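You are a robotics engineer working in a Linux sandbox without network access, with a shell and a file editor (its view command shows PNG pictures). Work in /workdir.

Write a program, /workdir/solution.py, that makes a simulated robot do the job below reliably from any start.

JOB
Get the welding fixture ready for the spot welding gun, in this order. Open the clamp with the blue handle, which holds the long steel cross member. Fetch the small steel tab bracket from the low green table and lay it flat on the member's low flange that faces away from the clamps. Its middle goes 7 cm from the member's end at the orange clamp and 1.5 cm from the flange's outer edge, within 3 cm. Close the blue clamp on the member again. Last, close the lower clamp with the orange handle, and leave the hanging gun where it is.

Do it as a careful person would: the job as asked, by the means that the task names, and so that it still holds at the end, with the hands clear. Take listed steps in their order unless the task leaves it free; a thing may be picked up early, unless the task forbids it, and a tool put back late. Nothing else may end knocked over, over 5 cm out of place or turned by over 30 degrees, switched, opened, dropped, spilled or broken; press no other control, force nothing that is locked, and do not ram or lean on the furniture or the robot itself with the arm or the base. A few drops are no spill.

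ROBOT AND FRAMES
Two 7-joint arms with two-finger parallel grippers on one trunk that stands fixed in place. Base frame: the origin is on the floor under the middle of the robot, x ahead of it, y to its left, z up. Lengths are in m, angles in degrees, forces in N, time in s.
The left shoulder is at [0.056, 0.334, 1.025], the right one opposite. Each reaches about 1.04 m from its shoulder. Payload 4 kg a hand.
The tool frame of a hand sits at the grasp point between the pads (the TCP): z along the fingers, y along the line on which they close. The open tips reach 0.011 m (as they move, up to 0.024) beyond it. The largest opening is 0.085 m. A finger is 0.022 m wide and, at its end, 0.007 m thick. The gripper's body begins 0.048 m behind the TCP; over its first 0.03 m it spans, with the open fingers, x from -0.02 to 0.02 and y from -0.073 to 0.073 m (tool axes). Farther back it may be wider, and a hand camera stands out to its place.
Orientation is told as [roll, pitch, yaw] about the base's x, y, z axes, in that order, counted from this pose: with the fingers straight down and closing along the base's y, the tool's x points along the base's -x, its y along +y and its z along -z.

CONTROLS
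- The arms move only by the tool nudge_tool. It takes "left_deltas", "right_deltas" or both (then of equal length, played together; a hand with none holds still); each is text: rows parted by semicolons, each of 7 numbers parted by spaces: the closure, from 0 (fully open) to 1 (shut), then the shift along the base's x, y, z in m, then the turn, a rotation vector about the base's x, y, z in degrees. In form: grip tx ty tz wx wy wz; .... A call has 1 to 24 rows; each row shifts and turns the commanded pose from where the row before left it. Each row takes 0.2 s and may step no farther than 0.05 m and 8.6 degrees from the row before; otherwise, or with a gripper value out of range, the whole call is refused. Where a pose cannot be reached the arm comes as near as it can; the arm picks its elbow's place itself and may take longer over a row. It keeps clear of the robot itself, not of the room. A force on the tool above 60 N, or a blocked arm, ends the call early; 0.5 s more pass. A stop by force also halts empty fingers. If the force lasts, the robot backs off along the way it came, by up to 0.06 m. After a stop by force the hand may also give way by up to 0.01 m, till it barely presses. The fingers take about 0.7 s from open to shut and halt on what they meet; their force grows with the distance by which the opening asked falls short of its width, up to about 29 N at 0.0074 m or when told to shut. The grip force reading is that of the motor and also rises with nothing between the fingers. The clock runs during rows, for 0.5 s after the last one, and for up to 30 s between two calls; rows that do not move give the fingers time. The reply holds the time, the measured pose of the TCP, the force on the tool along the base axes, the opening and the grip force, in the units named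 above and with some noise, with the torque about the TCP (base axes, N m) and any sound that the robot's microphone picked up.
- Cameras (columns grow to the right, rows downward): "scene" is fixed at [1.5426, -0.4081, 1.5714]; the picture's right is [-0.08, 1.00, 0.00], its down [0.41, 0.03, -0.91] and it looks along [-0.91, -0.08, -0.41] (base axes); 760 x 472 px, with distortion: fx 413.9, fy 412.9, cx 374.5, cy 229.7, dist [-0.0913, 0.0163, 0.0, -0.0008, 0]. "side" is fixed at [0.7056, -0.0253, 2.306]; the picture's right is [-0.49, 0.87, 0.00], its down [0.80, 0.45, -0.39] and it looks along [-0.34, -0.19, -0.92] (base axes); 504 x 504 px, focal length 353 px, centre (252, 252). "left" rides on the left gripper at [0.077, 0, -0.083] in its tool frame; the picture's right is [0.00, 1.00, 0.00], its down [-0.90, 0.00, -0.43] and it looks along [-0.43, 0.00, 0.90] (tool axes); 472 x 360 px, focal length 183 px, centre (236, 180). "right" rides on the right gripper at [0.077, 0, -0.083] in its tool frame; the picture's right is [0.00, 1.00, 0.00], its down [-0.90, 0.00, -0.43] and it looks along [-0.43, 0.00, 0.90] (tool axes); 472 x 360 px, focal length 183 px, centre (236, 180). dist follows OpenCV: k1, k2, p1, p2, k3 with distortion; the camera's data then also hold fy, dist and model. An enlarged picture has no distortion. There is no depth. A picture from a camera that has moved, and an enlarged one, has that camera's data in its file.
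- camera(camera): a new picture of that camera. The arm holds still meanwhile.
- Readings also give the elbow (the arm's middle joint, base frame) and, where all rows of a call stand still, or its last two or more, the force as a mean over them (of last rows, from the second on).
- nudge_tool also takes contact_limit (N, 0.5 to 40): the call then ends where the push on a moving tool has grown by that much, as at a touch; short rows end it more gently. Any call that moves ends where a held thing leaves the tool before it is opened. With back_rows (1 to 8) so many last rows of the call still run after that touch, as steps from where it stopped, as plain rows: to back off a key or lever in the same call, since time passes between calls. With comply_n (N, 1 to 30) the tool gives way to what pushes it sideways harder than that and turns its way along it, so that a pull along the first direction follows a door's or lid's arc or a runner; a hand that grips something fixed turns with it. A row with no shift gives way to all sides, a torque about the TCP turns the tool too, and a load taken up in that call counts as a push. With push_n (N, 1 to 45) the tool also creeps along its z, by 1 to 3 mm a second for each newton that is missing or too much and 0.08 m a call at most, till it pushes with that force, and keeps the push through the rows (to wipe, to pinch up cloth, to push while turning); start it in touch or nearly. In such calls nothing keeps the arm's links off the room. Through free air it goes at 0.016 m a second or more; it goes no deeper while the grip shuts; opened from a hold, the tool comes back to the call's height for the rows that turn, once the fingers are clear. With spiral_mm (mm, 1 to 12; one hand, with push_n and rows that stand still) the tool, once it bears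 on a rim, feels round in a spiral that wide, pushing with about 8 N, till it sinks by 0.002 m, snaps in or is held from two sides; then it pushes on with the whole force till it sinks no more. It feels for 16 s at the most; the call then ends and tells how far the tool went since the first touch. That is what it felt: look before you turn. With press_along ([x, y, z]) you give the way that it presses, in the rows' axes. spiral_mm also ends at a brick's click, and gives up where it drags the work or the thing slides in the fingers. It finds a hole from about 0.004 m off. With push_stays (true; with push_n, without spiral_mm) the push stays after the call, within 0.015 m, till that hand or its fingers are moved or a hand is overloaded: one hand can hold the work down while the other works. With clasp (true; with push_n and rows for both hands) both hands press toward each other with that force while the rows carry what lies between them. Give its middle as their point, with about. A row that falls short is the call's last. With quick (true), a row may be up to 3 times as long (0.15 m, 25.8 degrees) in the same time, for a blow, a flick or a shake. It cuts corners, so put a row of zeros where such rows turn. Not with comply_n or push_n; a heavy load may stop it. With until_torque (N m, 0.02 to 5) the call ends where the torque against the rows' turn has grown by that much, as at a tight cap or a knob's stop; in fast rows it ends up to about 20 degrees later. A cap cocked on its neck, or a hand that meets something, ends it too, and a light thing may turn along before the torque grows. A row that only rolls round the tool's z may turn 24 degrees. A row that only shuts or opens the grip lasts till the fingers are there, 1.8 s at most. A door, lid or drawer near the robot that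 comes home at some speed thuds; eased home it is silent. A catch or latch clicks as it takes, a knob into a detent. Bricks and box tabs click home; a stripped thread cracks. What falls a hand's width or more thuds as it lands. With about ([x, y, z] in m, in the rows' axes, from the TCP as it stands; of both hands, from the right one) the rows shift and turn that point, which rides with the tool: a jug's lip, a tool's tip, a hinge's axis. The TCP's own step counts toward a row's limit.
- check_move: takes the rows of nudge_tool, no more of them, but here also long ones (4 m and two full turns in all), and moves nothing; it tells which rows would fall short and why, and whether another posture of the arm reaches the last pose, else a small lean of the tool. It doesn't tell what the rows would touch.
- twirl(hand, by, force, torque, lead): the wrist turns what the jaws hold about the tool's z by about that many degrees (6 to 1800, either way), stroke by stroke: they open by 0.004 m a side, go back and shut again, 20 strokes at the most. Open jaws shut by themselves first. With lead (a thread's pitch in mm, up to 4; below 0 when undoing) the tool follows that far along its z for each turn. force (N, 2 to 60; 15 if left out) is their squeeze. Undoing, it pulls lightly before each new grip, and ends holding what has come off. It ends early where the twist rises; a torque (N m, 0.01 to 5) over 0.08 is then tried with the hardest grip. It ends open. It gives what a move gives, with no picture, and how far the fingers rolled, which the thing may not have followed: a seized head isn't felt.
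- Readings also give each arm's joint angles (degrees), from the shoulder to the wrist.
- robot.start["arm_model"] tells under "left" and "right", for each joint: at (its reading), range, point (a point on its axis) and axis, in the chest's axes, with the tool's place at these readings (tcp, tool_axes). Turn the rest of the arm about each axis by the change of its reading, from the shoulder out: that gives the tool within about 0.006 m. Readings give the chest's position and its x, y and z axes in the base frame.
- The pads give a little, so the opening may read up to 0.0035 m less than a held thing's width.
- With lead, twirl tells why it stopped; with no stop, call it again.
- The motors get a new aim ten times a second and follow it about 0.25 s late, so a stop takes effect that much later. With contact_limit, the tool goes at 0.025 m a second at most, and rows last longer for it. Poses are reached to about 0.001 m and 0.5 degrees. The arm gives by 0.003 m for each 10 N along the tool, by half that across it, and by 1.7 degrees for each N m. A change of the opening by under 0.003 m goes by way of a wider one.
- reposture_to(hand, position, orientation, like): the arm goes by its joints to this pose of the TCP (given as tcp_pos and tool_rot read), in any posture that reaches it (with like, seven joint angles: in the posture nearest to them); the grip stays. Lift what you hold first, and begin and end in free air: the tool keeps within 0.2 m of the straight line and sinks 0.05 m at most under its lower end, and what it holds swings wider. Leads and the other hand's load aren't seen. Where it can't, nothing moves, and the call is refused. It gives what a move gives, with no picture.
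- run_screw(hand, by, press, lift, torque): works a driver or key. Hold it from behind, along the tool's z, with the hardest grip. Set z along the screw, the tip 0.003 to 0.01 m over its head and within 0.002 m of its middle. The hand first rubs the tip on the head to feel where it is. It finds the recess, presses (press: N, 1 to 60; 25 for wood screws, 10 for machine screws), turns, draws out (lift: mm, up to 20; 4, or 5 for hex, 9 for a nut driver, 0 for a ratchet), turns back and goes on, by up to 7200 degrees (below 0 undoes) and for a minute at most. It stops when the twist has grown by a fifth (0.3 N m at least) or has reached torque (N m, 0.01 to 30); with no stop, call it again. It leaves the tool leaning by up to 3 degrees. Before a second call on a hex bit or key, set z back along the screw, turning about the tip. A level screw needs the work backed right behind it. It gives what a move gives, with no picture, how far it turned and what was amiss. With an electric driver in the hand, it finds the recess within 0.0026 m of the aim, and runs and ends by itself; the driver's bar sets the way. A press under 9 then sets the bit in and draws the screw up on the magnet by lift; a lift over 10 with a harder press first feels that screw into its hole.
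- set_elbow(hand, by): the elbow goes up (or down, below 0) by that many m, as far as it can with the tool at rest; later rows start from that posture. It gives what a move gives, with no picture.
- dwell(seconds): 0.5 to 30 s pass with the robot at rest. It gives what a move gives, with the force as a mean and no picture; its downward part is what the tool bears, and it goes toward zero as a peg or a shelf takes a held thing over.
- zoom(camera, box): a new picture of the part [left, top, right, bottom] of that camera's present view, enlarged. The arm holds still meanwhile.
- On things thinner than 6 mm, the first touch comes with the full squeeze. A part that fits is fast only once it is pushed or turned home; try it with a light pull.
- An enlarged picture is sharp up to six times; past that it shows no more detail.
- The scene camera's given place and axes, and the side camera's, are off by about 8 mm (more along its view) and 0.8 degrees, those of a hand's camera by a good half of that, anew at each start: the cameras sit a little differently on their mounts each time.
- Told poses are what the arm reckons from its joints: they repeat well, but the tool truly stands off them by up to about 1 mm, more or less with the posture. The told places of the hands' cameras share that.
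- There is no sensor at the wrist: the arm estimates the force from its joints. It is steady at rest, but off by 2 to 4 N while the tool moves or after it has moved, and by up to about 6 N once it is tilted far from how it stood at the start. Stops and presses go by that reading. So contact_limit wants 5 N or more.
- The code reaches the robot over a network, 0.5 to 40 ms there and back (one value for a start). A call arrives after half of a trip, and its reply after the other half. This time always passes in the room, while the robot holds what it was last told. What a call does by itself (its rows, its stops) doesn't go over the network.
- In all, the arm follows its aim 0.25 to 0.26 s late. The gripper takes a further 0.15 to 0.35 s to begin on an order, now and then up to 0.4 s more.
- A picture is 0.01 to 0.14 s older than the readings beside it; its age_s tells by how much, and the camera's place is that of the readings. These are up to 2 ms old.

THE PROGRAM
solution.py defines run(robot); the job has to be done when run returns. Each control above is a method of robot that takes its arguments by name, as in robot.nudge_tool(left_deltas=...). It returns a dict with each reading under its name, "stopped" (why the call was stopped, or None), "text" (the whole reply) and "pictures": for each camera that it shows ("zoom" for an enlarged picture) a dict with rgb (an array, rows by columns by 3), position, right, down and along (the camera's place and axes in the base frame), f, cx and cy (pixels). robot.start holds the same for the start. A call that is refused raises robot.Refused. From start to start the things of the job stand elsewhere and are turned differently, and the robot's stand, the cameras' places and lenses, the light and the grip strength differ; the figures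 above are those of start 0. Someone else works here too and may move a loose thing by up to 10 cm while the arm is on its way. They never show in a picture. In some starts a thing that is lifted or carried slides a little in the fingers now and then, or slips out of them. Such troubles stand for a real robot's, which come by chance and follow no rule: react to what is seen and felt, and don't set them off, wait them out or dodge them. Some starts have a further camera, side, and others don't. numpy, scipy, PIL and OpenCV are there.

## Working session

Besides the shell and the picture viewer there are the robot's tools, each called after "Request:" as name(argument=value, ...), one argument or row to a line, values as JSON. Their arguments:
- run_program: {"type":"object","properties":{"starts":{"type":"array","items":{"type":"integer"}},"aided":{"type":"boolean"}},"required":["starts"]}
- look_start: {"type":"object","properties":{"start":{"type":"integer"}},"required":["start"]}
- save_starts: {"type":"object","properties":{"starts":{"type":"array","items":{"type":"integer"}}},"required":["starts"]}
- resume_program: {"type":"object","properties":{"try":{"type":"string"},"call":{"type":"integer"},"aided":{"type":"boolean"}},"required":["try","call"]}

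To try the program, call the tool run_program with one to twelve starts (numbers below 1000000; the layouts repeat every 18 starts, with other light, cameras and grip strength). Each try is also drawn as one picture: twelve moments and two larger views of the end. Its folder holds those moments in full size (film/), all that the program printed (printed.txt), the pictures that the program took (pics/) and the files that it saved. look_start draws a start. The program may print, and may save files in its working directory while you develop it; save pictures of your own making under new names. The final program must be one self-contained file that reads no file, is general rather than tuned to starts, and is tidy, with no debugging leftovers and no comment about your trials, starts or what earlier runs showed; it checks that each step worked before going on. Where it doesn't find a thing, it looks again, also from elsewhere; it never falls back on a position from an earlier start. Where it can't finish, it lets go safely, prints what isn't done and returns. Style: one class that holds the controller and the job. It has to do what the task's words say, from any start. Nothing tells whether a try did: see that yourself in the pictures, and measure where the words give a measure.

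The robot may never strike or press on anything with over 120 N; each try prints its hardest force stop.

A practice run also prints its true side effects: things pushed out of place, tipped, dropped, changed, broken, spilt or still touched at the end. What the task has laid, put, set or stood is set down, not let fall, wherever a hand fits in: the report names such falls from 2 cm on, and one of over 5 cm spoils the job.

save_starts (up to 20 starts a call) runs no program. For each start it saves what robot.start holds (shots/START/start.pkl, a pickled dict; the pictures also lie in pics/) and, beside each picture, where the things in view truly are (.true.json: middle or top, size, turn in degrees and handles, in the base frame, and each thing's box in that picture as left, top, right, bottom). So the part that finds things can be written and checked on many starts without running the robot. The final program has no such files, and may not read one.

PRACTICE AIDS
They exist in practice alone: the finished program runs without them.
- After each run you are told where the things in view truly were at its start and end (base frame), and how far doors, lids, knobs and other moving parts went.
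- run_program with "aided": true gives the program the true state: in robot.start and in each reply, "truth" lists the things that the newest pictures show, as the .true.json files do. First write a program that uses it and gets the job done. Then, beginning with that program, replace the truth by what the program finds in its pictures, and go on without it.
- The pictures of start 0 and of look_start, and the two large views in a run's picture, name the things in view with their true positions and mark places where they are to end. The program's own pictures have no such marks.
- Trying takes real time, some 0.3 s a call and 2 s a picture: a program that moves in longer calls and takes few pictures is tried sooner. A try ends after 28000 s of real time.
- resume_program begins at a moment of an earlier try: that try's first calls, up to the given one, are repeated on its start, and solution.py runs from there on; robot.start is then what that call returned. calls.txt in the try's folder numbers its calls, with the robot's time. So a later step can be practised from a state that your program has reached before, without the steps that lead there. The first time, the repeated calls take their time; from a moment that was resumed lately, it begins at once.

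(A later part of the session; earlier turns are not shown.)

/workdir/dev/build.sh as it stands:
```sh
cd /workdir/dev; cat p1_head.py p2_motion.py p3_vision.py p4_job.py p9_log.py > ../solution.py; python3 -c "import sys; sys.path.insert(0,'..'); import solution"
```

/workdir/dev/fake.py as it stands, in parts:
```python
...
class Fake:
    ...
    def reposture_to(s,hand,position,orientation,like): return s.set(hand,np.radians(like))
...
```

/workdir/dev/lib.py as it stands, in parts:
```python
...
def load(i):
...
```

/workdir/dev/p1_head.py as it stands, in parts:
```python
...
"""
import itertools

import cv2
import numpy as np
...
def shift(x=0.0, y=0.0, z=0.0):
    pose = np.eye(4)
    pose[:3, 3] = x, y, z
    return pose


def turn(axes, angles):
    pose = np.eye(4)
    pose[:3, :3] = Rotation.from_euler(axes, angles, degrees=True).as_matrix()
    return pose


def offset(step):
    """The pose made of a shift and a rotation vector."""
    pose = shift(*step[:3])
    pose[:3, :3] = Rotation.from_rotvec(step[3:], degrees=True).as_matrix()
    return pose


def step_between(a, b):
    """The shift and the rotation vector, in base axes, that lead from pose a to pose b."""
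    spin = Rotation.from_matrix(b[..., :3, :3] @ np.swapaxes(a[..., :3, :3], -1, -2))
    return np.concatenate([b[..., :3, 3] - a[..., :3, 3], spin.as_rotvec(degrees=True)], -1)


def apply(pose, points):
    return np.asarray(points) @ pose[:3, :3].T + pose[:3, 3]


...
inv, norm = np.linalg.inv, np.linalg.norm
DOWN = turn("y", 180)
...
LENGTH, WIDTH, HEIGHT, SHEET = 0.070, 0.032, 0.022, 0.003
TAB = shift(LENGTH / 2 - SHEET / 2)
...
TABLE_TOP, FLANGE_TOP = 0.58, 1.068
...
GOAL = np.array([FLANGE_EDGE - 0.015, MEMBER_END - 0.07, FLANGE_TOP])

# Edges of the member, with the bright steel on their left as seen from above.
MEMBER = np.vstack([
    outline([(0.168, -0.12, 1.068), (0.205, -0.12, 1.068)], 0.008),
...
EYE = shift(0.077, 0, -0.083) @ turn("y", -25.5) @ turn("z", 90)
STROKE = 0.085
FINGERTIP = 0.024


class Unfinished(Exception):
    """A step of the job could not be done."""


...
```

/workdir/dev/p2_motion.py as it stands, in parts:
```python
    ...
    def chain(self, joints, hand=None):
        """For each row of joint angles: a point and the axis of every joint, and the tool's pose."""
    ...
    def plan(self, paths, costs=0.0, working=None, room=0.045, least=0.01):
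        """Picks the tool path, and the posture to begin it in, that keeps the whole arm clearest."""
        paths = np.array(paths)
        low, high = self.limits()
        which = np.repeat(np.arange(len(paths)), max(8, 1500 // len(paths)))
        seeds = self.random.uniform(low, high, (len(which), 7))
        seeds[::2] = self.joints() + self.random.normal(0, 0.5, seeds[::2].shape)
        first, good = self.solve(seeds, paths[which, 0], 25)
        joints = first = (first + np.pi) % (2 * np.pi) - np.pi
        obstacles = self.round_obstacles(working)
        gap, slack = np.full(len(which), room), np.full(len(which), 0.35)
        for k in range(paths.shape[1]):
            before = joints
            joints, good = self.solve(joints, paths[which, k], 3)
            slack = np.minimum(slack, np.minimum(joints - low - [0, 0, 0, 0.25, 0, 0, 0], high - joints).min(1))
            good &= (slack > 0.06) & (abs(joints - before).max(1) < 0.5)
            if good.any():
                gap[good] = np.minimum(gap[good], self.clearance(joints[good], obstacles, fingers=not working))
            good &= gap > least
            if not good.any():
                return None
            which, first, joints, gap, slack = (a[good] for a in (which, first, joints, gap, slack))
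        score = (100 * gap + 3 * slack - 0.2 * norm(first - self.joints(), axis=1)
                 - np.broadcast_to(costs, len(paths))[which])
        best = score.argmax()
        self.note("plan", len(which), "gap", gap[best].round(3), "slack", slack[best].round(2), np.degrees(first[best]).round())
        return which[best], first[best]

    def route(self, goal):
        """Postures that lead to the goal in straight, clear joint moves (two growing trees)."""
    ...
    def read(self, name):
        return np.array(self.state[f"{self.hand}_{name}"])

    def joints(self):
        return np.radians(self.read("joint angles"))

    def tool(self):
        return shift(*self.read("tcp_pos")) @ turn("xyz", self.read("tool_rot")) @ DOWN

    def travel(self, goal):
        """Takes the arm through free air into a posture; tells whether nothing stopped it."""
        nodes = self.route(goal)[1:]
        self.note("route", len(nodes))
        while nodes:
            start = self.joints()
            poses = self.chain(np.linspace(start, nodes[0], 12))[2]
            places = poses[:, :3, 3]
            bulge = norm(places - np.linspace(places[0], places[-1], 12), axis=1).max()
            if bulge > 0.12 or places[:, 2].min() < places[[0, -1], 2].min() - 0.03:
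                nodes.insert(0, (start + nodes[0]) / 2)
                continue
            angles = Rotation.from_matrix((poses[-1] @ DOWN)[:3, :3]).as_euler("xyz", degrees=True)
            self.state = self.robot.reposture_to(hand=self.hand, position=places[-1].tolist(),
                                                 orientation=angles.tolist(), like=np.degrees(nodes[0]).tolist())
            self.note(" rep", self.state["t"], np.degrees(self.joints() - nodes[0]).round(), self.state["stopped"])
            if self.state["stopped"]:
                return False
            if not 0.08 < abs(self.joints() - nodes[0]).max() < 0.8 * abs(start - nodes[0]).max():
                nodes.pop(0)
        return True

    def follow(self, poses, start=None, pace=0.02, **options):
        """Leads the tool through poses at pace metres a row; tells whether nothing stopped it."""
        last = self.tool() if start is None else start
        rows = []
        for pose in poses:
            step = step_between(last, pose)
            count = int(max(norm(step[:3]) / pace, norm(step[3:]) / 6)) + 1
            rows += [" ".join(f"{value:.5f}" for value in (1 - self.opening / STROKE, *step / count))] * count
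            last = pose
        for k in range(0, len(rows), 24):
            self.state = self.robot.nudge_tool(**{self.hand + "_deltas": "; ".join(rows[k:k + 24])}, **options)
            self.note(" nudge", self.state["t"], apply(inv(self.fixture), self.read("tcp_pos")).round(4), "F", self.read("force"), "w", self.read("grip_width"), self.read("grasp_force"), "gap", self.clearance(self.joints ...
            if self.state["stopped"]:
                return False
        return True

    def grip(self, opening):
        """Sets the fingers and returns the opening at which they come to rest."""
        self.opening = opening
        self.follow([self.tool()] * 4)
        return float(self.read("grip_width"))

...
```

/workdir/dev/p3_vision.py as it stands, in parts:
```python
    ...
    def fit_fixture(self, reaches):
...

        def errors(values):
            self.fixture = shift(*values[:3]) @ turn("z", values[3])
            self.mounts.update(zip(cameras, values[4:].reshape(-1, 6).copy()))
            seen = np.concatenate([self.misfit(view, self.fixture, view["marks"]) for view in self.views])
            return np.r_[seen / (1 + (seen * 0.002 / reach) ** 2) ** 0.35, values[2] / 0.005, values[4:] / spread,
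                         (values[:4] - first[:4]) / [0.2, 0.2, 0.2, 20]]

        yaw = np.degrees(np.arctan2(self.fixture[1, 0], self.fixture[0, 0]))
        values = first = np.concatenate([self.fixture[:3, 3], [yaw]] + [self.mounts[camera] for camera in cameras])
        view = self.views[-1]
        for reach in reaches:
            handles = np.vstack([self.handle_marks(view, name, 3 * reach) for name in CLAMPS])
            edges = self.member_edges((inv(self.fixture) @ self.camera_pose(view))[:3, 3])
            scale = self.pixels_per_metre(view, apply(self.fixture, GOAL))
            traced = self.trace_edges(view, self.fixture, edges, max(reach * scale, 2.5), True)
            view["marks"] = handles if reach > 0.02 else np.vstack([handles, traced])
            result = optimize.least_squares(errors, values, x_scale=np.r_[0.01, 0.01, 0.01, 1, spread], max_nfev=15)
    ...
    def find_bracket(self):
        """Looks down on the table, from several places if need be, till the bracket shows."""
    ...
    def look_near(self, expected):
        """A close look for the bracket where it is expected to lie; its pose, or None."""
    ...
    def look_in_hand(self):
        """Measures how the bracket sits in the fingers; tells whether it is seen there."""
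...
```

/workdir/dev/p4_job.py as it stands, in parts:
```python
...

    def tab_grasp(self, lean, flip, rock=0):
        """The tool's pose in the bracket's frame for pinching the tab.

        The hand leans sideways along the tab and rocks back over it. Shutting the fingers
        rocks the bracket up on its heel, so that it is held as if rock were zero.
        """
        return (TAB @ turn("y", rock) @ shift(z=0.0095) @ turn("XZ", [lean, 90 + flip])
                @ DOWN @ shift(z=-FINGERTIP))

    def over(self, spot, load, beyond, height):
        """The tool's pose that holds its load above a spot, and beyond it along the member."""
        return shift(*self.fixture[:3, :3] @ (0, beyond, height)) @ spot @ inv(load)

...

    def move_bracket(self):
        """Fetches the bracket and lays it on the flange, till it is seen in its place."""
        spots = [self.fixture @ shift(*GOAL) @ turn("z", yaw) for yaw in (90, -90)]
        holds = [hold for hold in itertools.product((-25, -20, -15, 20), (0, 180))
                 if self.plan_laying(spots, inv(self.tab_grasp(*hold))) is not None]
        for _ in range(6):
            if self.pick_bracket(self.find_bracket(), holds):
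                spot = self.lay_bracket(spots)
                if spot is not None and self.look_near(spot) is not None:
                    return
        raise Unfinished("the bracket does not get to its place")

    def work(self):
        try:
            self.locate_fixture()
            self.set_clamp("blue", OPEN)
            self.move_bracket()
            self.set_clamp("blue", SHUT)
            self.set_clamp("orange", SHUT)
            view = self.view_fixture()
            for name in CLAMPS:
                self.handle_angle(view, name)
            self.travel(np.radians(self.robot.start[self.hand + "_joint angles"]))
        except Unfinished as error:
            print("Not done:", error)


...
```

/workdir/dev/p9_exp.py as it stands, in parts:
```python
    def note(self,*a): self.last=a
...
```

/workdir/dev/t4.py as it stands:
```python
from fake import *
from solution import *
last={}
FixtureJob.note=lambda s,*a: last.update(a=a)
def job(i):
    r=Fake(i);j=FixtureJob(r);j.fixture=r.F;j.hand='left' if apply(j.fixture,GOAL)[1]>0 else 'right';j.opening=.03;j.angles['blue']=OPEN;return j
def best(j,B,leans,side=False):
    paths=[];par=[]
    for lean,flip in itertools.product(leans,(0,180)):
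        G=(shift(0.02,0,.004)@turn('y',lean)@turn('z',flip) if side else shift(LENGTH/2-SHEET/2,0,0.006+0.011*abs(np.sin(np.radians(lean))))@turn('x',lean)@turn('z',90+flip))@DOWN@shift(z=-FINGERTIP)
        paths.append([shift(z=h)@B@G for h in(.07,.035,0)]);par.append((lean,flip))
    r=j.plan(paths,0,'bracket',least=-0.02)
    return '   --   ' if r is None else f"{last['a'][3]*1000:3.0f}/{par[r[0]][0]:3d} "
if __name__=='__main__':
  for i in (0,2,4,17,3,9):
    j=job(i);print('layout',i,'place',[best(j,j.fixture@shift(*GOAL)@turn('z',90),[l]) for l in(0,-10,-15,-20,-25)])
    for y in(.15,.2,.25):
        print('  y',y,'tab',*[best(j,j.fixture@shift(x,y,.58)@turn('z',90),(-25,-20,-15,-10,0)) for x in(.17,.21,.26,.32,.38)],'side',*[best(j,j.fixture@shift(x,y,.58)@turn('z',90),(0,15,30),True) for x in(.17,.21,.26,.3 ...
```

```bash
cd /workdir/dev; python3 - <<'E'
s=open('p2_motion.py').read()
a=s.index('    def travel('); b=s.index('    def follow(')
s=s[:a]+'''    def hop(self, goal):
        """Moves by the joints toward a posture, as far as one call will go; the share of the way done."""
        start = self.joints()
        for share in np.arange(10, 0, -1) / 10:
            way = np.linspace(start, start + share * (goal - start), 12)
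            poses = self.chain(way)[2]
            places = poses[:, :3, 3]
            bulge = norm(places - np.linspace(places[0], places[-1], 12), axis=1).max()
            dip = places[[0, -1], 2].min() - places[:, 2].min()
            straight_wrist = share < 1 and abs(way[-1, 5]) < 0.3
            if bulge > 0.15 or dip > 0.035 or straight_wrist:
                continue
            angles = Rotation.from_matrix((poses[-1] @ DOWN)[:3, :3]).as_euler("xyz", degrees=True)
            try:
                self.state = self.robot.reposture_to(hand=self.hand, position=places[-1].tolist(),
                                                     orientation=angles.tolist(), like=np.degrees(way[-1]).tolist())
            except self.robot.Refused:
                self.note("Refused", share, np.degrees(way[[0, -1]]).round().tolist(), round(bulge, 2), round(dip, 3))
                continue
            self.note(" rep", self.state["t"], share, np.degrees(self.joints() - way[-1]).round(), self.state["stopped"])
            return 0 if self.state["stopped"] else share
        return 0

    def travel(self, goal):
        """Takes the arm through free air into a posture; tells whether it got there."""
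        for node in self.route(goal)[1:]:
            share = next((share for share in map(self.hop, [node] * 12) if share in (0, 1)), 0)
            if share == 0:
                self.note("MARK travel failed")
                return False
        points = self.chain(np.array([self.joints(), goal]))[0]
        self.note("travel off", norm(points[0] - points[1], axis=1).max().round(3))
        return norm(points[0] - points[1], axis=1).max() < 0.03

'''+s[b:]
s=s.replace('''        score = (100 * gap + 3 * slack - 0.2 * norm(first - self.joints(), axis=1)
''','''        wrist_flips = first[:, 5] * self.joints()[5] < 0
        score = (100 * gap + 3 * slack - 0.2 * norm(first - self.joints(), axis=1) - 0.6 * wrist_flips
''')
open('p2_motion.py','w').write(s)
s=open('p4_job.py').read()
a=s.index('    def over('); b=s.index('    def work(')
s=s[:a]+'''    def carry_path(self, pose, grasp, spot, winding):
        """Tool poses that take the bracket from where it lies, upright and above the table, to a spot."""
        lean, flip, rock = grasp
        taken, laid = pose @ self.tab_grasp(*grasp), spot @ self.tab_grasp(lean, flip)
        path = [taken @ shift(z=-back) for back in (0.06, 0.03, 0, 0.06)]
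        corners = np.array([path[-1][:3, 3], apply(self.fixture, HOIST), laid[:3, 3] + [0, 0, HOVER]])
        yaw = step_between(pose, spot)[5]
        yaw -= 360 * np.sign(yaw) * winding
        for s in np.arange(1, 11) / 10:
            path.append(turn("z", s * yaw) @ pose @ self.tab_grasp(lean, flip, rock * (1 - s)))
            path[-1][:3, 3] = np.array([(1 - s) ** 2, 2 * s * (1 - s), s ** 2]) @ corners
        return path + [laid]

    def plan_carry(self, pose):
        options = list(itertools.product((-25, -20, -15, 15, 20, 25), (0, 180), range(0, 26, 5), (0, 1)))
        spots = [self.fixture @ shift(*GOAL) @ turn("z", -90 * np.sign(option[0])) for option in options]
        paths = [self.carry_path(pose, option[:3], spot, option[3]) for option, spot in zip(options, spots)]
        costs = [rock / 20 + abs(lean) / 30 + winding for lean, _, rock, winding in options]
        chosen = self.plan(paths, costs, "bracket")
        return None if chosen is None else options[chosen[0]]

'''+s[a:]
open('p4_job.py','w').write(s)
s=open('p1_head.py').read()
s=s.replace("\n# Edges of the member, with","HOIST = (0.36, 0.28, 1.16)\nHOVER = 0.04\n\n# Edges of the member, with")
open('p1_head.py','w').write(s)
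E
sh build.sh; cat > t10.py <<'E'
from t4 import *
import multiprocessing as mp, sys
def f(i):
    j=job(i); j.opening=0.022; res=[]
    for y in (.1,.2,.27):
      for yaw in (50,90,130):
        out=[]
        for x in (.17,.21,.27,.34,.41):
            r=j.plan_carry(j.fixture@shift(x,y,.58)@turn('z',yaw))
            out.append('        --        ' if r is None else f"{r[0]:3d},{r[1]:3d},{r[2]:2d},{r[3]}:{last['a'][3]*1000:2.0f},{last['a'][5]*100:2.0f}")
        res.append(f"{i:2d} y {y:.2f} yaw {yaw:3d} "+' | '.join(out))
    return '\n'.join(res)
with mp.Pool(2) as p: print(*p.map(f,map(int,sys.argv[1:])),sep='\n')
E
time OMP_NUM_THREADS=1 python3 t10.py 0 3
```

```text
 0 y 0.10 yaw  50         --         | -15,  0,25,0:19,25 | -20,  0,15,0:22,35 | -25,  0,10,0:17,25 |         --        
 0 y 0.10 yaw  90         --         |         --         |         --         | -15,  0,25,0:25,25 | -20,  0,25,0:22,17
 0 y 0.10 yaw 130         --         |         --         |         --         |         --         |         --        
 0 y 0.20 yaw  50 -15,  0,25,0:18,27 | -15,  0,25,0:27,26 | -15,  0, 5,0:27,18 | -20,  0, 0,0:22,35 |         --        
 0 y 0.20 yaw  90         --         | -15,  0,25,0:17,26 | -15,180,20,0:29,27 | -15,180,20,0:32,24 | -20,180,15,0:27,31
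 0 y 0.20 yaw 130  25,180, 0,0:10,35 |  20,180, 0,0:17,32 |  20,180,10,0:16,30 |  20,180,25,0:14, 8 | -15,  0,25,0:27,24
 0 y 0.27 yaw  50 -15,  0,15,0:25,27 | -15,  0,10,0:27,23 | -15,  0, 0,0:27,20 | -15,  0, 0,0:27,13 |         --        
 0 y 0.27 yaw  90  20,180,10,1:21,23 | -15,  0,20,0:27,27 | -15,180, 5,0:31,22 | -15,180, 5,0:32,17 | -20,180, 0,0:25,30
 0 y 0.27 yaw 130  20,180, 0,0:18,35 |  20,180, 0,0:21,31 |  15,180, 5,0:27, 6 | -15,  0,15,0:26,19 | -15,  0,15,0:27,15
 3 y 0.10 yaw  50         --         | -15,  0,25,0:19,35 | -15,  0,20,0:27,35 | -15,  0,10,0:27,35 | -25,  0, 0,0:17,35
 3 y 0.10 yaw  90         --         |  20,180,10,1:10,22 |  15,180,15,1:16,14 | -15,  0,25,0:25,35 | -15,  0,15,0:27,35
 3 y 0.10 yaw 130         --         |         --         |  20,180, 0,0:12,24 |  15,180,10,0:22,18 |  15,180,20,0:27, 7
 3 y 0.20 yaw  50 -15,  0,20,0:12,35 | -15,  0,25,0:27,35 | -15,  0, 0,0:26,33 | -15,  0, 0,0:27,35 | -15,  0, 0,0:27,34
 3 y 0.20 yaw  90  25,180, 0,1:11,35 |  20,180, 0,1:18,35 | -15,  0,10,0:25,35 | -15,  0,10,0:27,35 | -15,  0, 0,0:27,27
 3 y 0.20 yaw 130  25,180, 0,0:10,35 |  20,180, 0,0:17,35 |  20,180, 0,0:21,35 |  15,180, 5,0:27,19 |  15,180,15,0:27,19
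 3 y 0.27 yaw  50 -15,  0,20,0:27,35 | -15,  0,10,0:27,35 | -15,  0, 0,0:27,35 | -15,  0, 0,0:27,35 | -15,  0, 0,0:27,35
 3 y 0.27 yaw  90  20,180, 5,1:19,32 | -15,  0, 5,0:17,35 | -15,  0, 5,0:27,35 | -15,  0, 0,0:27,35 | -15,180, 0,0:32,31
 3 y 0.27 yaw 130  20,180, 0,0:18,35 |  15,180, 0,0:26,18 |  20,180, 0,0:21,35 | -15,  0,15,0:26,35 | -15,  0, 0,0:27,24
real	0m20.110s
user	0m36.133s
sys	0m0.524s
```

```bash
cd /workdir/dev; python3 - <<'E'
s=open('p4_job.py').read()
a=s.index('    def tab_grasp('); b=s.index('    def work(')
s=s[:a]+'''    def carry_path(self, pose, spot, grasp, winding):
        """Tool poses that go down to the bracket and take it, upright and above the table, to a spot."""
        lean, flip, rock, twist = grasp
        taken, laid = pose @ tab_grasp(*grasp), spot @ tab_grasp(lean, flip)
        path = [taken @ shift(z=-back) for back in (0.06, 0.03, 0, 0.05)]
        lifted, hovering = path[-1][:3, 3], laid[:3, 3] + [0, 0, HOVER]
        bend = apply(self.fixture, HOIST) if hovering[2] - lifted[2] > 0.2 else (lifted + hovering) / 2
        yaw = (heading(spot) - heading(pose) + 180) % 360 - 180
        yaw -= 360 * np.sign(yaw) * winding
        righting = step_between(turn("z", yaw) @ taken, laid) * [0, 0, 0, 1, 1, 1]
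        for s in np.arange(1, 11) / 10:
            path.append(turn("z", (s - 1) * yaw) @ offset(s * righting) @ turn("z", yaw) @ taken)
            path[-1][:3, 3] = (1 - s) ** 2 * lifted + 2 * s * (1 - s) * bend + s ** 2 * hovering
        return path + [laid]

    def plan_carry(self, pose):
        """Chooses how to take the bracket to its place or, failing that, to where it is easier to take.

        Returns the spot, the grasp, the way round that it turns and the arm's first posture.
        """
        on_flange = [(self.fixture @ shift(*GOAL) @ turn("z", -90 * np.sign(lean)), lean, winding)
                     for lean in (-25, -20, -15, 15, 20, 25) for winding in (0, 1)]
        on_table = [(self.fixture @ shift(*OPEN_SPOT) @ turn("z", yaw), lean, 0)
                    for lean in range(-45, 46, 15) for yaw in (20, 70, 150)]
        for endings, rocks, twists in ((on_flange, range(0, 21, 5), [0]), (on_flange, range(0, 26, 5), (-20, 0, 20)),
                                       (on_table, (-15, 0, 15, 23, 30), (-22, 0, 22))):
            options = [(spot, (lean, flip, rock, twist), winding) for (spot, lean, winding), flip, rock, twist
                       in itertools.product(endings, (0, 180), rocks, twists)]
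            costs = [abs(lean) / 30 + abs(rock) / 12 + abs(twist) / 30 + winding
                     for _, (lean, _, rock, twist), winding in options]
            chosen = self.plan([self.carry_path(pose, *option) for option in options], costs, "bracket")
            if chosen is not None:
                return *options[chosen[0]], chosen[1]
        raise Unfinished("the arm cannot reach the bracket where it lies")

    def holding(self):
        """Tells whether the tab is still between the fingers."""
        if self.read("grip_width") < 0.0008:
            self.load = None
        return self.load is not None

    def set_down(self, spot):
        """Lowers the bracket on a spot till it is felt to rest, lets go and draws the hand up."""
        def over(height):
            return shift(z=height) @ spot @ inv(self.load)

        if self.follow([over(0.012)], pace=0.004, contact_limit=8):
            self.follow([over(-0.015)], pace=0.0012, contact_limit=6)
        self.grip(AJAR)
        self.load = None
        self.follow([shift(z=0.06) @ self.tool()], pace=0.01)

    def carry_bracket(self, pose):
        """Picks the bracket up and lays it down elsewhere; where it is then seen to lie, or None."""
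        self.grip(AJAR)
        spot, grasp, winding, posture = self.plan_carry(pose)
        self.note("pick", grasp, winding, apply(inv(self.fixture), spot[:3, 3]).round(2))
        pose = self.look_near(pose) if self.travel(posture) else None
        if pose is None:
            return None
        path = self.carry_path(pose, spot, grasp, winding)
        self.follow(path[1:2])
        self.follow(path[2:3], pace=0.003, contact_limit=8)
        if norm(step_between(self.tool(), path[2])[:3]) > 0.005 or not 0.0008 < self.grip(0) < 0.006:
            self.grip(AJAR)
            self.follow(path[:1])
            return None
        self.load = inv(tab_grasp(*grasp[:2]))
        for stretch, pace in ((path[3:4], 0.01), (path[4:11], 0.025)):
            self.follow(stretch, pace=pace)
            if not self.holding():
                return None
        self.look_in_hand()
        self.follow(path[11:13] + [shift(z=HOVER) @ spot @ inv(self.load)], pace=0.015)
        if not self.holding():
            return None
        self.look_in_hand()
        self.set_down(spot)
        return self.look_near(spot)

    def in_place(self, pose):
        return norm(apply(inv(self.fixture), pose[:3, 3]) - GOAL) < 0.02

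    def fetch_bracket(self):
        """Brings the bracket to the flange, again if need be, till it is seen in its place."""
        pose = None
        for _ in range(8):
            pose = self.find_bracket() if pose is None else pose
            if self.in_place(pose):
                return
            pose = self.carry_bracket(pose)
        raise Unfinished("the bracket does not get to its place")

'''+s[b:].replace('move_bracket','fetch_bracket')
open('p4_job.py','w').write(s)
s=open('p1_head.py').read()
s=s.replace("HOVER = 0.04\n","HOVER = 0.03\nOPEN_SPOT = (0.29, 0.235, TABLE_TOP)\n")
s=s.replace("STROKE = 0.085\n","STROKE, AJAR = 0.085, 0.022\n")
s=s.replace('''def apply(''','''def heading(pose):
    return np.degrees(np.arctan2(pose[1, 0], pose[0, 0]))


def apply(''')
s=s.replace('''class Unfinished(''','''def tab_grasp(lean, flip, rock=0, twist=0):
    """The tool's pose in the bracket's frame for pinching the tab.

    The hand leans sideways along the tab. It may also rock back over the tab and twist against
    it: the shutting fingers then turn the bracket till it is held as if both were zero.
    """
    height = 0.005 + 0.011 * abs(np.sin(np.radians(lean))) + abs(rock) / 12000
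    return (TAB @ turn("ZY", [twist, rock]) @ shift(z=height) @ turn("XZ", [lean, 90 + flip])
            @ DOWN @ shift(z=-FINGERTIP))


class Unfinished(''')
open('p1_head.py','w').write(s)
s=open('p3_vision.py').read()
s=s.replace('''        yaw = np.degrees(np.arctan2(self.fixture[1, 0], self.fixture[0, 0]))
        values = first = np.concatenate([self.fixture[:3, 3], [yaw]] + [self.mounts[camera] for camera in cameras])''','''        mounts = [self.mounts[camera] for camera in cameras]
        values = first = np.concatenate([self.fixture[:3, 3], [heading(self.fixture)], *mounts])''')
open('p3_vision.py','w').write(s)
E
sh build.sh; cat > t10.py <<'E'
from t4 import *
import multiprocessing as mp, sys
def f(i):
    j=job(i); j.opening=0.022; res=[]
    for y in (.1,.15,.2,.27):
      for yaw in (45,90,110,135):
        out=[]
        for x in (.17,.21,.27,.34,.41):
            try:
                s,g,w,q=j.plan_carry(j.fixture@shift(x,y,.58)@turn('z',yaw))
                out.append(f"{'F' if s[2,3]>1 else 't'}{g[0]:3d},{g[2]:3d},{g[3]:3d}:{last['a'][3]*1000:2.0f}")
            except Unfinished: out.append('      --       ')
        res.append(f"{i} y {y:.2f} {yaw:3d} "+'|'.join(out))
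    return '\n'.join(res)
with mp.Pool(2) as p: print(*p.map(f,map(int,sys.argv[1:])),sep='\n')
E
time OMP_NUM_THREADS=1 python3 t10.py 0 4
```

```text
0 y 0.10  45 t-15, 30,  0:42|F-15, 20,  0:16|F-20, 15,  0:21|F-25,  5,  0:17|t-45,  0,  0:17
0 y 0.10  90 t 15, 30,  0:30|t-15, 30,-22:42|F-15, 25,-20:25|F-15, 20,  0:13|F-20, 20,  0:15
0 y 0.10 110 t 15, 30,-22:23|t 15, 23,  0:30|t 15, 23,  0:45|F-15, 25,-20:22|F-20, 25,-20:21
0 y 0.10 135       --       |t 15, 23,-22:15|t 15, 23,-22:39|t 15, 23,  0:45|t 15, 30, 22:42
0 y 0.15  45 F-15, 25,-20:10|F-15, 20,  0:16|F-20,  5,  0:21|F-20,  0,  0:21|t-45,  0,  0:37
0 y 0.15  90 t 15, 23,  0:45|F 15, 20,  0:10|F-15, 20,  0:19|F-15, 15,  0:22|F-20, 15,  0:21
0 y 0.15 110 t 15, 23,-22:45|F 15, 15,-20:11|F-15, 25,-20:24|F-15, 20,  0:12|F-15, 20,  0:21
0 y 0.15 135 t 15, 23,-22:25|t 15, 23,-22:37|t 15, 15,  0:45|F 20, 10, 20:15|F-15, 25,-20:20
0 y 0.20  45 F-15, 20,  0:12|F-15, 20,  0:24|F-15,  0,  0:25|F-15,  0,  0:25|t-45,  0,  0:37
0 y 0.20  90 F 20, 20,  0:17|F-15, 20,  0:11|F-15, 10,  0:24|F-15, 10,  0:25|F-20,  5,  0:21
0 y 0.20 110 F 25,  0,  0:10|F 20,  5,  0:16|F-15, 20,  0:18|F-15, 15,  0:24|F-15, 10,  0:25
0 y 0.20 135 F 25,  0,  0:11|F 20,  0,  0:11|F 20,  5,  0:13|F 15, 15,  0:15|F-15, 20,-20:25
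0 y 0.27  45 F-15, 15,  0:25|F-15, 10,  0:25|F-15,  0,  0:25|F-15,  0,  0:25|F-25,  0, 20:17
0 y 0.27  90 F 20, 10,  0:19|F-15,  5,  0:18|F-15,  5,  0:29|F-15,  5,  0:30|F-20,  5,  0:26
0 y 0.27 110 F 20,  0,  0:15|F 20,  5,  0:21|F-15,  5,  0:25|F-15,  5,  0:25|F-20,  5,  0:21
0 y 0.27 135 F 20,  0,  0:17|F 20,  0,  0:21|F 15,  0,  0:25|F 15, 15,  0:24|F-15,  5,  0:23
4 y 0.10  45 t-15, 23,  0:13|F-15, 25, 20:17|t-30,  0,-22:15|      --       |      --       
4 y 0.10  90       --       |t-15, 23,-22:12|F-20, 20,-20:17|t-30, 15,-22:13|      --       
4 y 0.10 110       --       |      --       |t-15, 23,-22:14|F-20, 25,-20:14|      --       
4 y 0.10 135       --       |      --       |      --       |      --       |      --       
4 y 0.15  45 t-15, 15,  0:22|F-20, 20,  0:10|F-25,  0,  0:13|t-30, 15, 22:18|      --       
4 y 0.15  90       --       |t-15, 15,-22:24|F-20, 20,  0:16|F-20, 20,  0:21|      --       
4 y 0.15 110       --       |      --       |F-20, 20,-20:15|F-25, 20,-20:15|      --       
4 y 0.15 135       --       |      --       |      --       |t-15, 23,-22:14|t-15, 30,-22:12
4 y 0.20  45 F-20, 25,  0:16|F-25, 20,  0:17|F-20,  0,  0:20|F-25,  0,  0:15|      --       
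4 y 0.20  90 F 20, 25, 20:15|F-15, 20,  0:10|F-20, 10,  0:21|F-20, 10,  0:21|F-25, 20, 20:13
4 y 0.20 110 F 20,  5, 20:11|F 25, 15, 20:11|F-15, 20,  0:18|F-25, 20,  0:11|F-25, 20,  0:17
4 y 0.20 135       --       |F 20, 15,-20:13|F-15, 20,-20:10|F-20, 25,-20:15|F-20, 25,-20:21
4 y 0.27  45 F-20, 10,  0:18|F-20,  0,  0:13|F-20,  5,  0:21|F-25,  0, 20:17|t-30,-15,  0:13
4 y 0.27  90 F-20, 15,-20:16|F-15,  5,  0:18|F-20,  5,  0:21|F-20,  0,  0:21|F-25, 20, 20:17
4 y 0.27 110 F 20, 15,  0:16|F-15,  5,-20:14|F-20, 10,  0:21|F-20, 10,  0:21|F-25, 10,  0:17
4 y 0.27 135 F 25, 10,  0:17|F 20, 10,  0:20|F-15, 15,-20:25|F-15, 20,  0:24|F-20, 20,  0:20
real	1m44.211s
user	2m56.641s
sys	0m2.559s
```

```bash
cd /workdir/dev; python3 - <<'E'
s=open('p1_head.py').read()
a=s.index('def tab_grasp('); b=s.index('class Unfinished')
s=s[:a]+'''class Grasp(NamedTuple):
    """A way to pinch the bracket's tab: by its faces, or across its width.

    The hand leans about the line on which the fingers close. It may also rock and twist against
    that line: the shutting fingers then turn the bracket till it is held as if both were zero.
    """
    across: bool
    lean: float
    flip: float
    rock: float = 0
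    twist: float = 0

    def pose(self):
        """The tool's pose in the bracket's frame."""
        height = (0.002 if self.across else 0.005) + 0.011 * abs(np.sin(np.radians(self.lean))) + abs(self.rock) / 12000
        return (TAB @ shift(-0.005 * self.across) @ turn("ZY", [self.twist + 90 * self.across, self.rock])
                @ shift(z=height) @ turn("XZ", [self.lean, 90 + self.flip]) @ DOWN @ shift(z=-FINGERTIP))

    def held(self):
        return self._replace(rock=0, twist=0).pose()

    def width(self):
        return WIDTH if self.across else SHEET

    def opening(self):
        return 0.06 if self.across else 0.022


'''+s[b:]
s=s.replace("import itertools\n","import itertools\nfrom typing import NamedTuple\n").replace("STROKE, AJAR = 0.085, 0.022","STROKE = 0.085")
open('p1_head.py','w').write(s)
s=open('p4_job.py').read()
s=s.replace('''        lean, flip, rock, twist = grasp
        taken, laid = pose @ tab_grasp(*grasp), spot @ tab_grasp(lean, flip)
''','''        taken, laid = pose @ grasp.pose(), spot @ grasp.held()
''')
a=s.index('        on_table = ['); b=s.index('            chosen = self.plan([self.carry_path')
s=s[:a]+'''        on_table = [(self.fixture @ shift(*OPEN_SPOT) @ turn("z", yaw), lean, 0)
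                    for lean in (-55, -42, -28, -14, 0, 14, 28, 42, 55) for yaw in (20, 70, 120)]
        for endings, across, rocks, twists in ((on_flange, False, range(0, 21, 5), (0,)),
                                               (on_flange, False, range(0, 26, 5), (-20, 0, 20)),
                                               (on_table, True, (0,), (-25, 0, 25)),
                                               (on_table, False, (-15, 0, 15, 25), (-20, 0, 20))):
            options = [(spot, Grasp(across, lean, flip, rock, twist), winding) for (spot, lean, winding), flip, rock, twist
                       in itertools.product(endings, (0, 180), rocks, twists)]
            costs = [abs(grasp.lean) / 30 + abs(grasp.rock) / 15 + abs(grasp.twist) / 30 + winding
                     for _, grasp, winding in options]
            self.opening = options[0][1].opening()
'''+s[b:]
a=s.index('    def set_down('); b=s.index('    def in_place(')
s=s[:a]+'''    def set_down(self, spot, opening):
        """Lowers the bracket on a spot till it is felt to rest, lets go and draws the hand up."""
        def over(height):
            return shift(z=height) @ spot @ inv(self.load)

        if self.follow([over(0.012)], pace=0.004, contact_limit=8):
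            self.follow([over(-0.015)], pace=0.0012, contact_limit=6)
        self.grip(opening)
        self.load = None
        self.follow([shift(z=0.06) @ self.tool()], pace=0.01)

    def carry_bracket(self, pose):
        """Picks the bracket up and lays it down elsewhere; where it is then seen to lie, or None."""
        spot, grasp, winding, posture = self.plan_carry(pose)
        self.note("pick", tuple(grasp), winding, apply(inv(self.fixture), spot[:3, 3]).round(2))
        self.grip(grasp.opening())
        pose = self.look_near(pose) if self.travel(posture) else None
        if pose is None:
            return None
        path = self.carry_path(pose, spot, grasp, winding)
        self.follow(path[1:2])
        self.follow(path[2:3], pace=0.003, contact_limit=8)
        if norm(step_between(self.tool(), path[2])[:3]) > 0.005 or not 0.0008 < self.grip(0) < grasp.width() + 0.003:
            self.grip(grasp.opening())
            self.follow(path[:1])
            return None
        self.load = inv(grasp.held())
        for stretch, pace in ((path[3:4], 0.01), (path[4:11], 0.025)):
            self.follow(stretch, pace=pace)
            if not self.holding():
                return None
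        if not grasp.across:
            self.look_in_hand()
        self.follow(path[11:13] + [shift(z=HOVER) @ spot @ inv(self.load)], pace=0.015)
        if not self.holding():
            return None
        if not grasp.across:
            self.look_in_hand()
        self.set_down(spot, grasp.opening())
        return self.look_near(spot)

'''+s[b:]
open('p4_job.py','w').write(s)
E
sh build.sh; sed -i "s/{g\[0\]:3d},{g\[2\]:3d},{g\[3\]:3d}/{'a' if g[0] else ' '}{g[1]:3d},{g[3]:3d},{g[4]:3d}/; s/'      --       '/'       --       '/; s/for y in (.1,.15,.2,.27)/for y in (.1,.15,.2)/; s/(45,90,110,135)/(45,90,135)/" t10.py; time OMP_NUM_THREADS=1 python3 t10.py 9 4; python3 -c "
from lib import *
for i in range(18):
    s,T,F=load(i); s2,T2,_=load(i+18)
    print(i,[ (np.linalg.inv(F)@np.r_[t['steel tab bracket']['centre'],1])[:2].round(2).tolist() for t in (T,T2) if 'steel tab bracket' in t][:1],end='; ')"
```

```text
9 y 0.10  45 ta 28,  0,  0:40|F -15, 20,  0:16|F -15, 15,  0:25|F -15,  5,  0:25|F -15,  0,  0:31
9 y 0.10  90 ta 28,  0,-25:28|F  25,  5,  0:10|F  15,  5,  0:16|F -15, 20,  0:16|F -15, 10,  0:25
9 y 0.10 135 t  28,-15,  0:25|t  28,  0,  0:45|F  20,  0,-20:14|F  15,  0,  0:25|F  15, 15,  0:25
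9 y 0.15  45 F -15, 25,-20:10|F -15, 20,  0:16|F -15, 10,  0:25|F -15,  0,  0:25|F -15,  0,  0:25
9 y 0.15  90 F  20,  0,  0:15|F  20,  0,  0:19|F  15,  0,  0:12|F -15, 15,  0:25|F -15,  5,  0:25
9 y 0.15 135 t  28,-15,  0:38|ta 28,  0,-25:22|F  15,  0,  0:12|F  15,  0,  0:25|F  15, 10,  0:25
9 y 0.20  45 F -15, 20,  0:12|F -15, 20,  0:24|F -15,  0,  0:25|F -15,  0,  0:25|F -15,  0,  0:25
9 y 0.20  90 F  15,  5,  0:13|F  20,  0,  0:20|F -15, 10,  0:24|F -15, 10,  0:25|F -15,  0,  0:25
9 y 0.20 135 F  25,  0,  0:11|F  20,  0,  0:11|F  15,  0,  0:16|F  15,  0,  0:25|F  15, 10,  0:25
4 y 0.10  45 t -28, 15,-20:13|F -15, 25, 20:17|F -25, 10,  0:10|       --       |       --       
4 y 0.10  90 ta 42,  0,  0:18|ta 28,  0,  0:23|F -20, 25,-20:18|F -20, 25,  0:10|       --       
4 y 0.10 135        --       |       --       |ta 42,  0,-25:12|       --       |       --       
4 y 0.15  45 ta 28,  0, 25:22|F -20, 20,  0:10|F -20,  5,  0:21|       --       |       --       
4 y 0.15  90 ta 28,  0,  0:32|ta 28,  0,  0:43|F -20, 20,  0:13|F -20, 20,  0:21|       --       
4 y 0.15 135        --       |ta 28,  0,-25:14|ta 28,  0,-25:30|ta 28,  0,  0:25|       --       
4 y 0.20  45 F -25, 25,  0:15|F -20, 15,  0:14|F -20,  0,  0:20|F -25, 10, 20:10|       --       
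4 y 0.20  90 F  20, 25, 20:15|F -15, 20,  0:11|F -20, 10,  0:21|F -20, 15,  0:21|F -25, 20, 20:11
4 y 0.20 135        --       |ta 14,  0,-25:35|ta 28,  0,-25:45|F -20, 20,-20:11|F -20, 25,-20:18
0 [[0.21, 0.24]]; 1 [[0.34, 0.19]]; 2 [[0.38, 0.2]]; 3 [[0.35, 0.2]]; 4 [[0.3, 0.19]]; 5 [[0.2, 0.24]]; 6 [[0.21, 0.21]]; 7 [[0.24, 0.23]]; 8 [[0.27, 0.2]]; 9 [[0.23, 0.21]]; 10 [[0.21, 0.2]]; 11 [[0.29, 0.21]]; 12 [[0.25, 0.21]]; 13 [[0.29, 0.2]]; 14 [[0.22, 0.21]]; 15 [[0.36, 0.21]]; 16 [[0.25, 0.2]]; 17 [[0.21, 0.22]]; 
real	1m4.684s
user	1m33.443s
sys	0m1.188s
```

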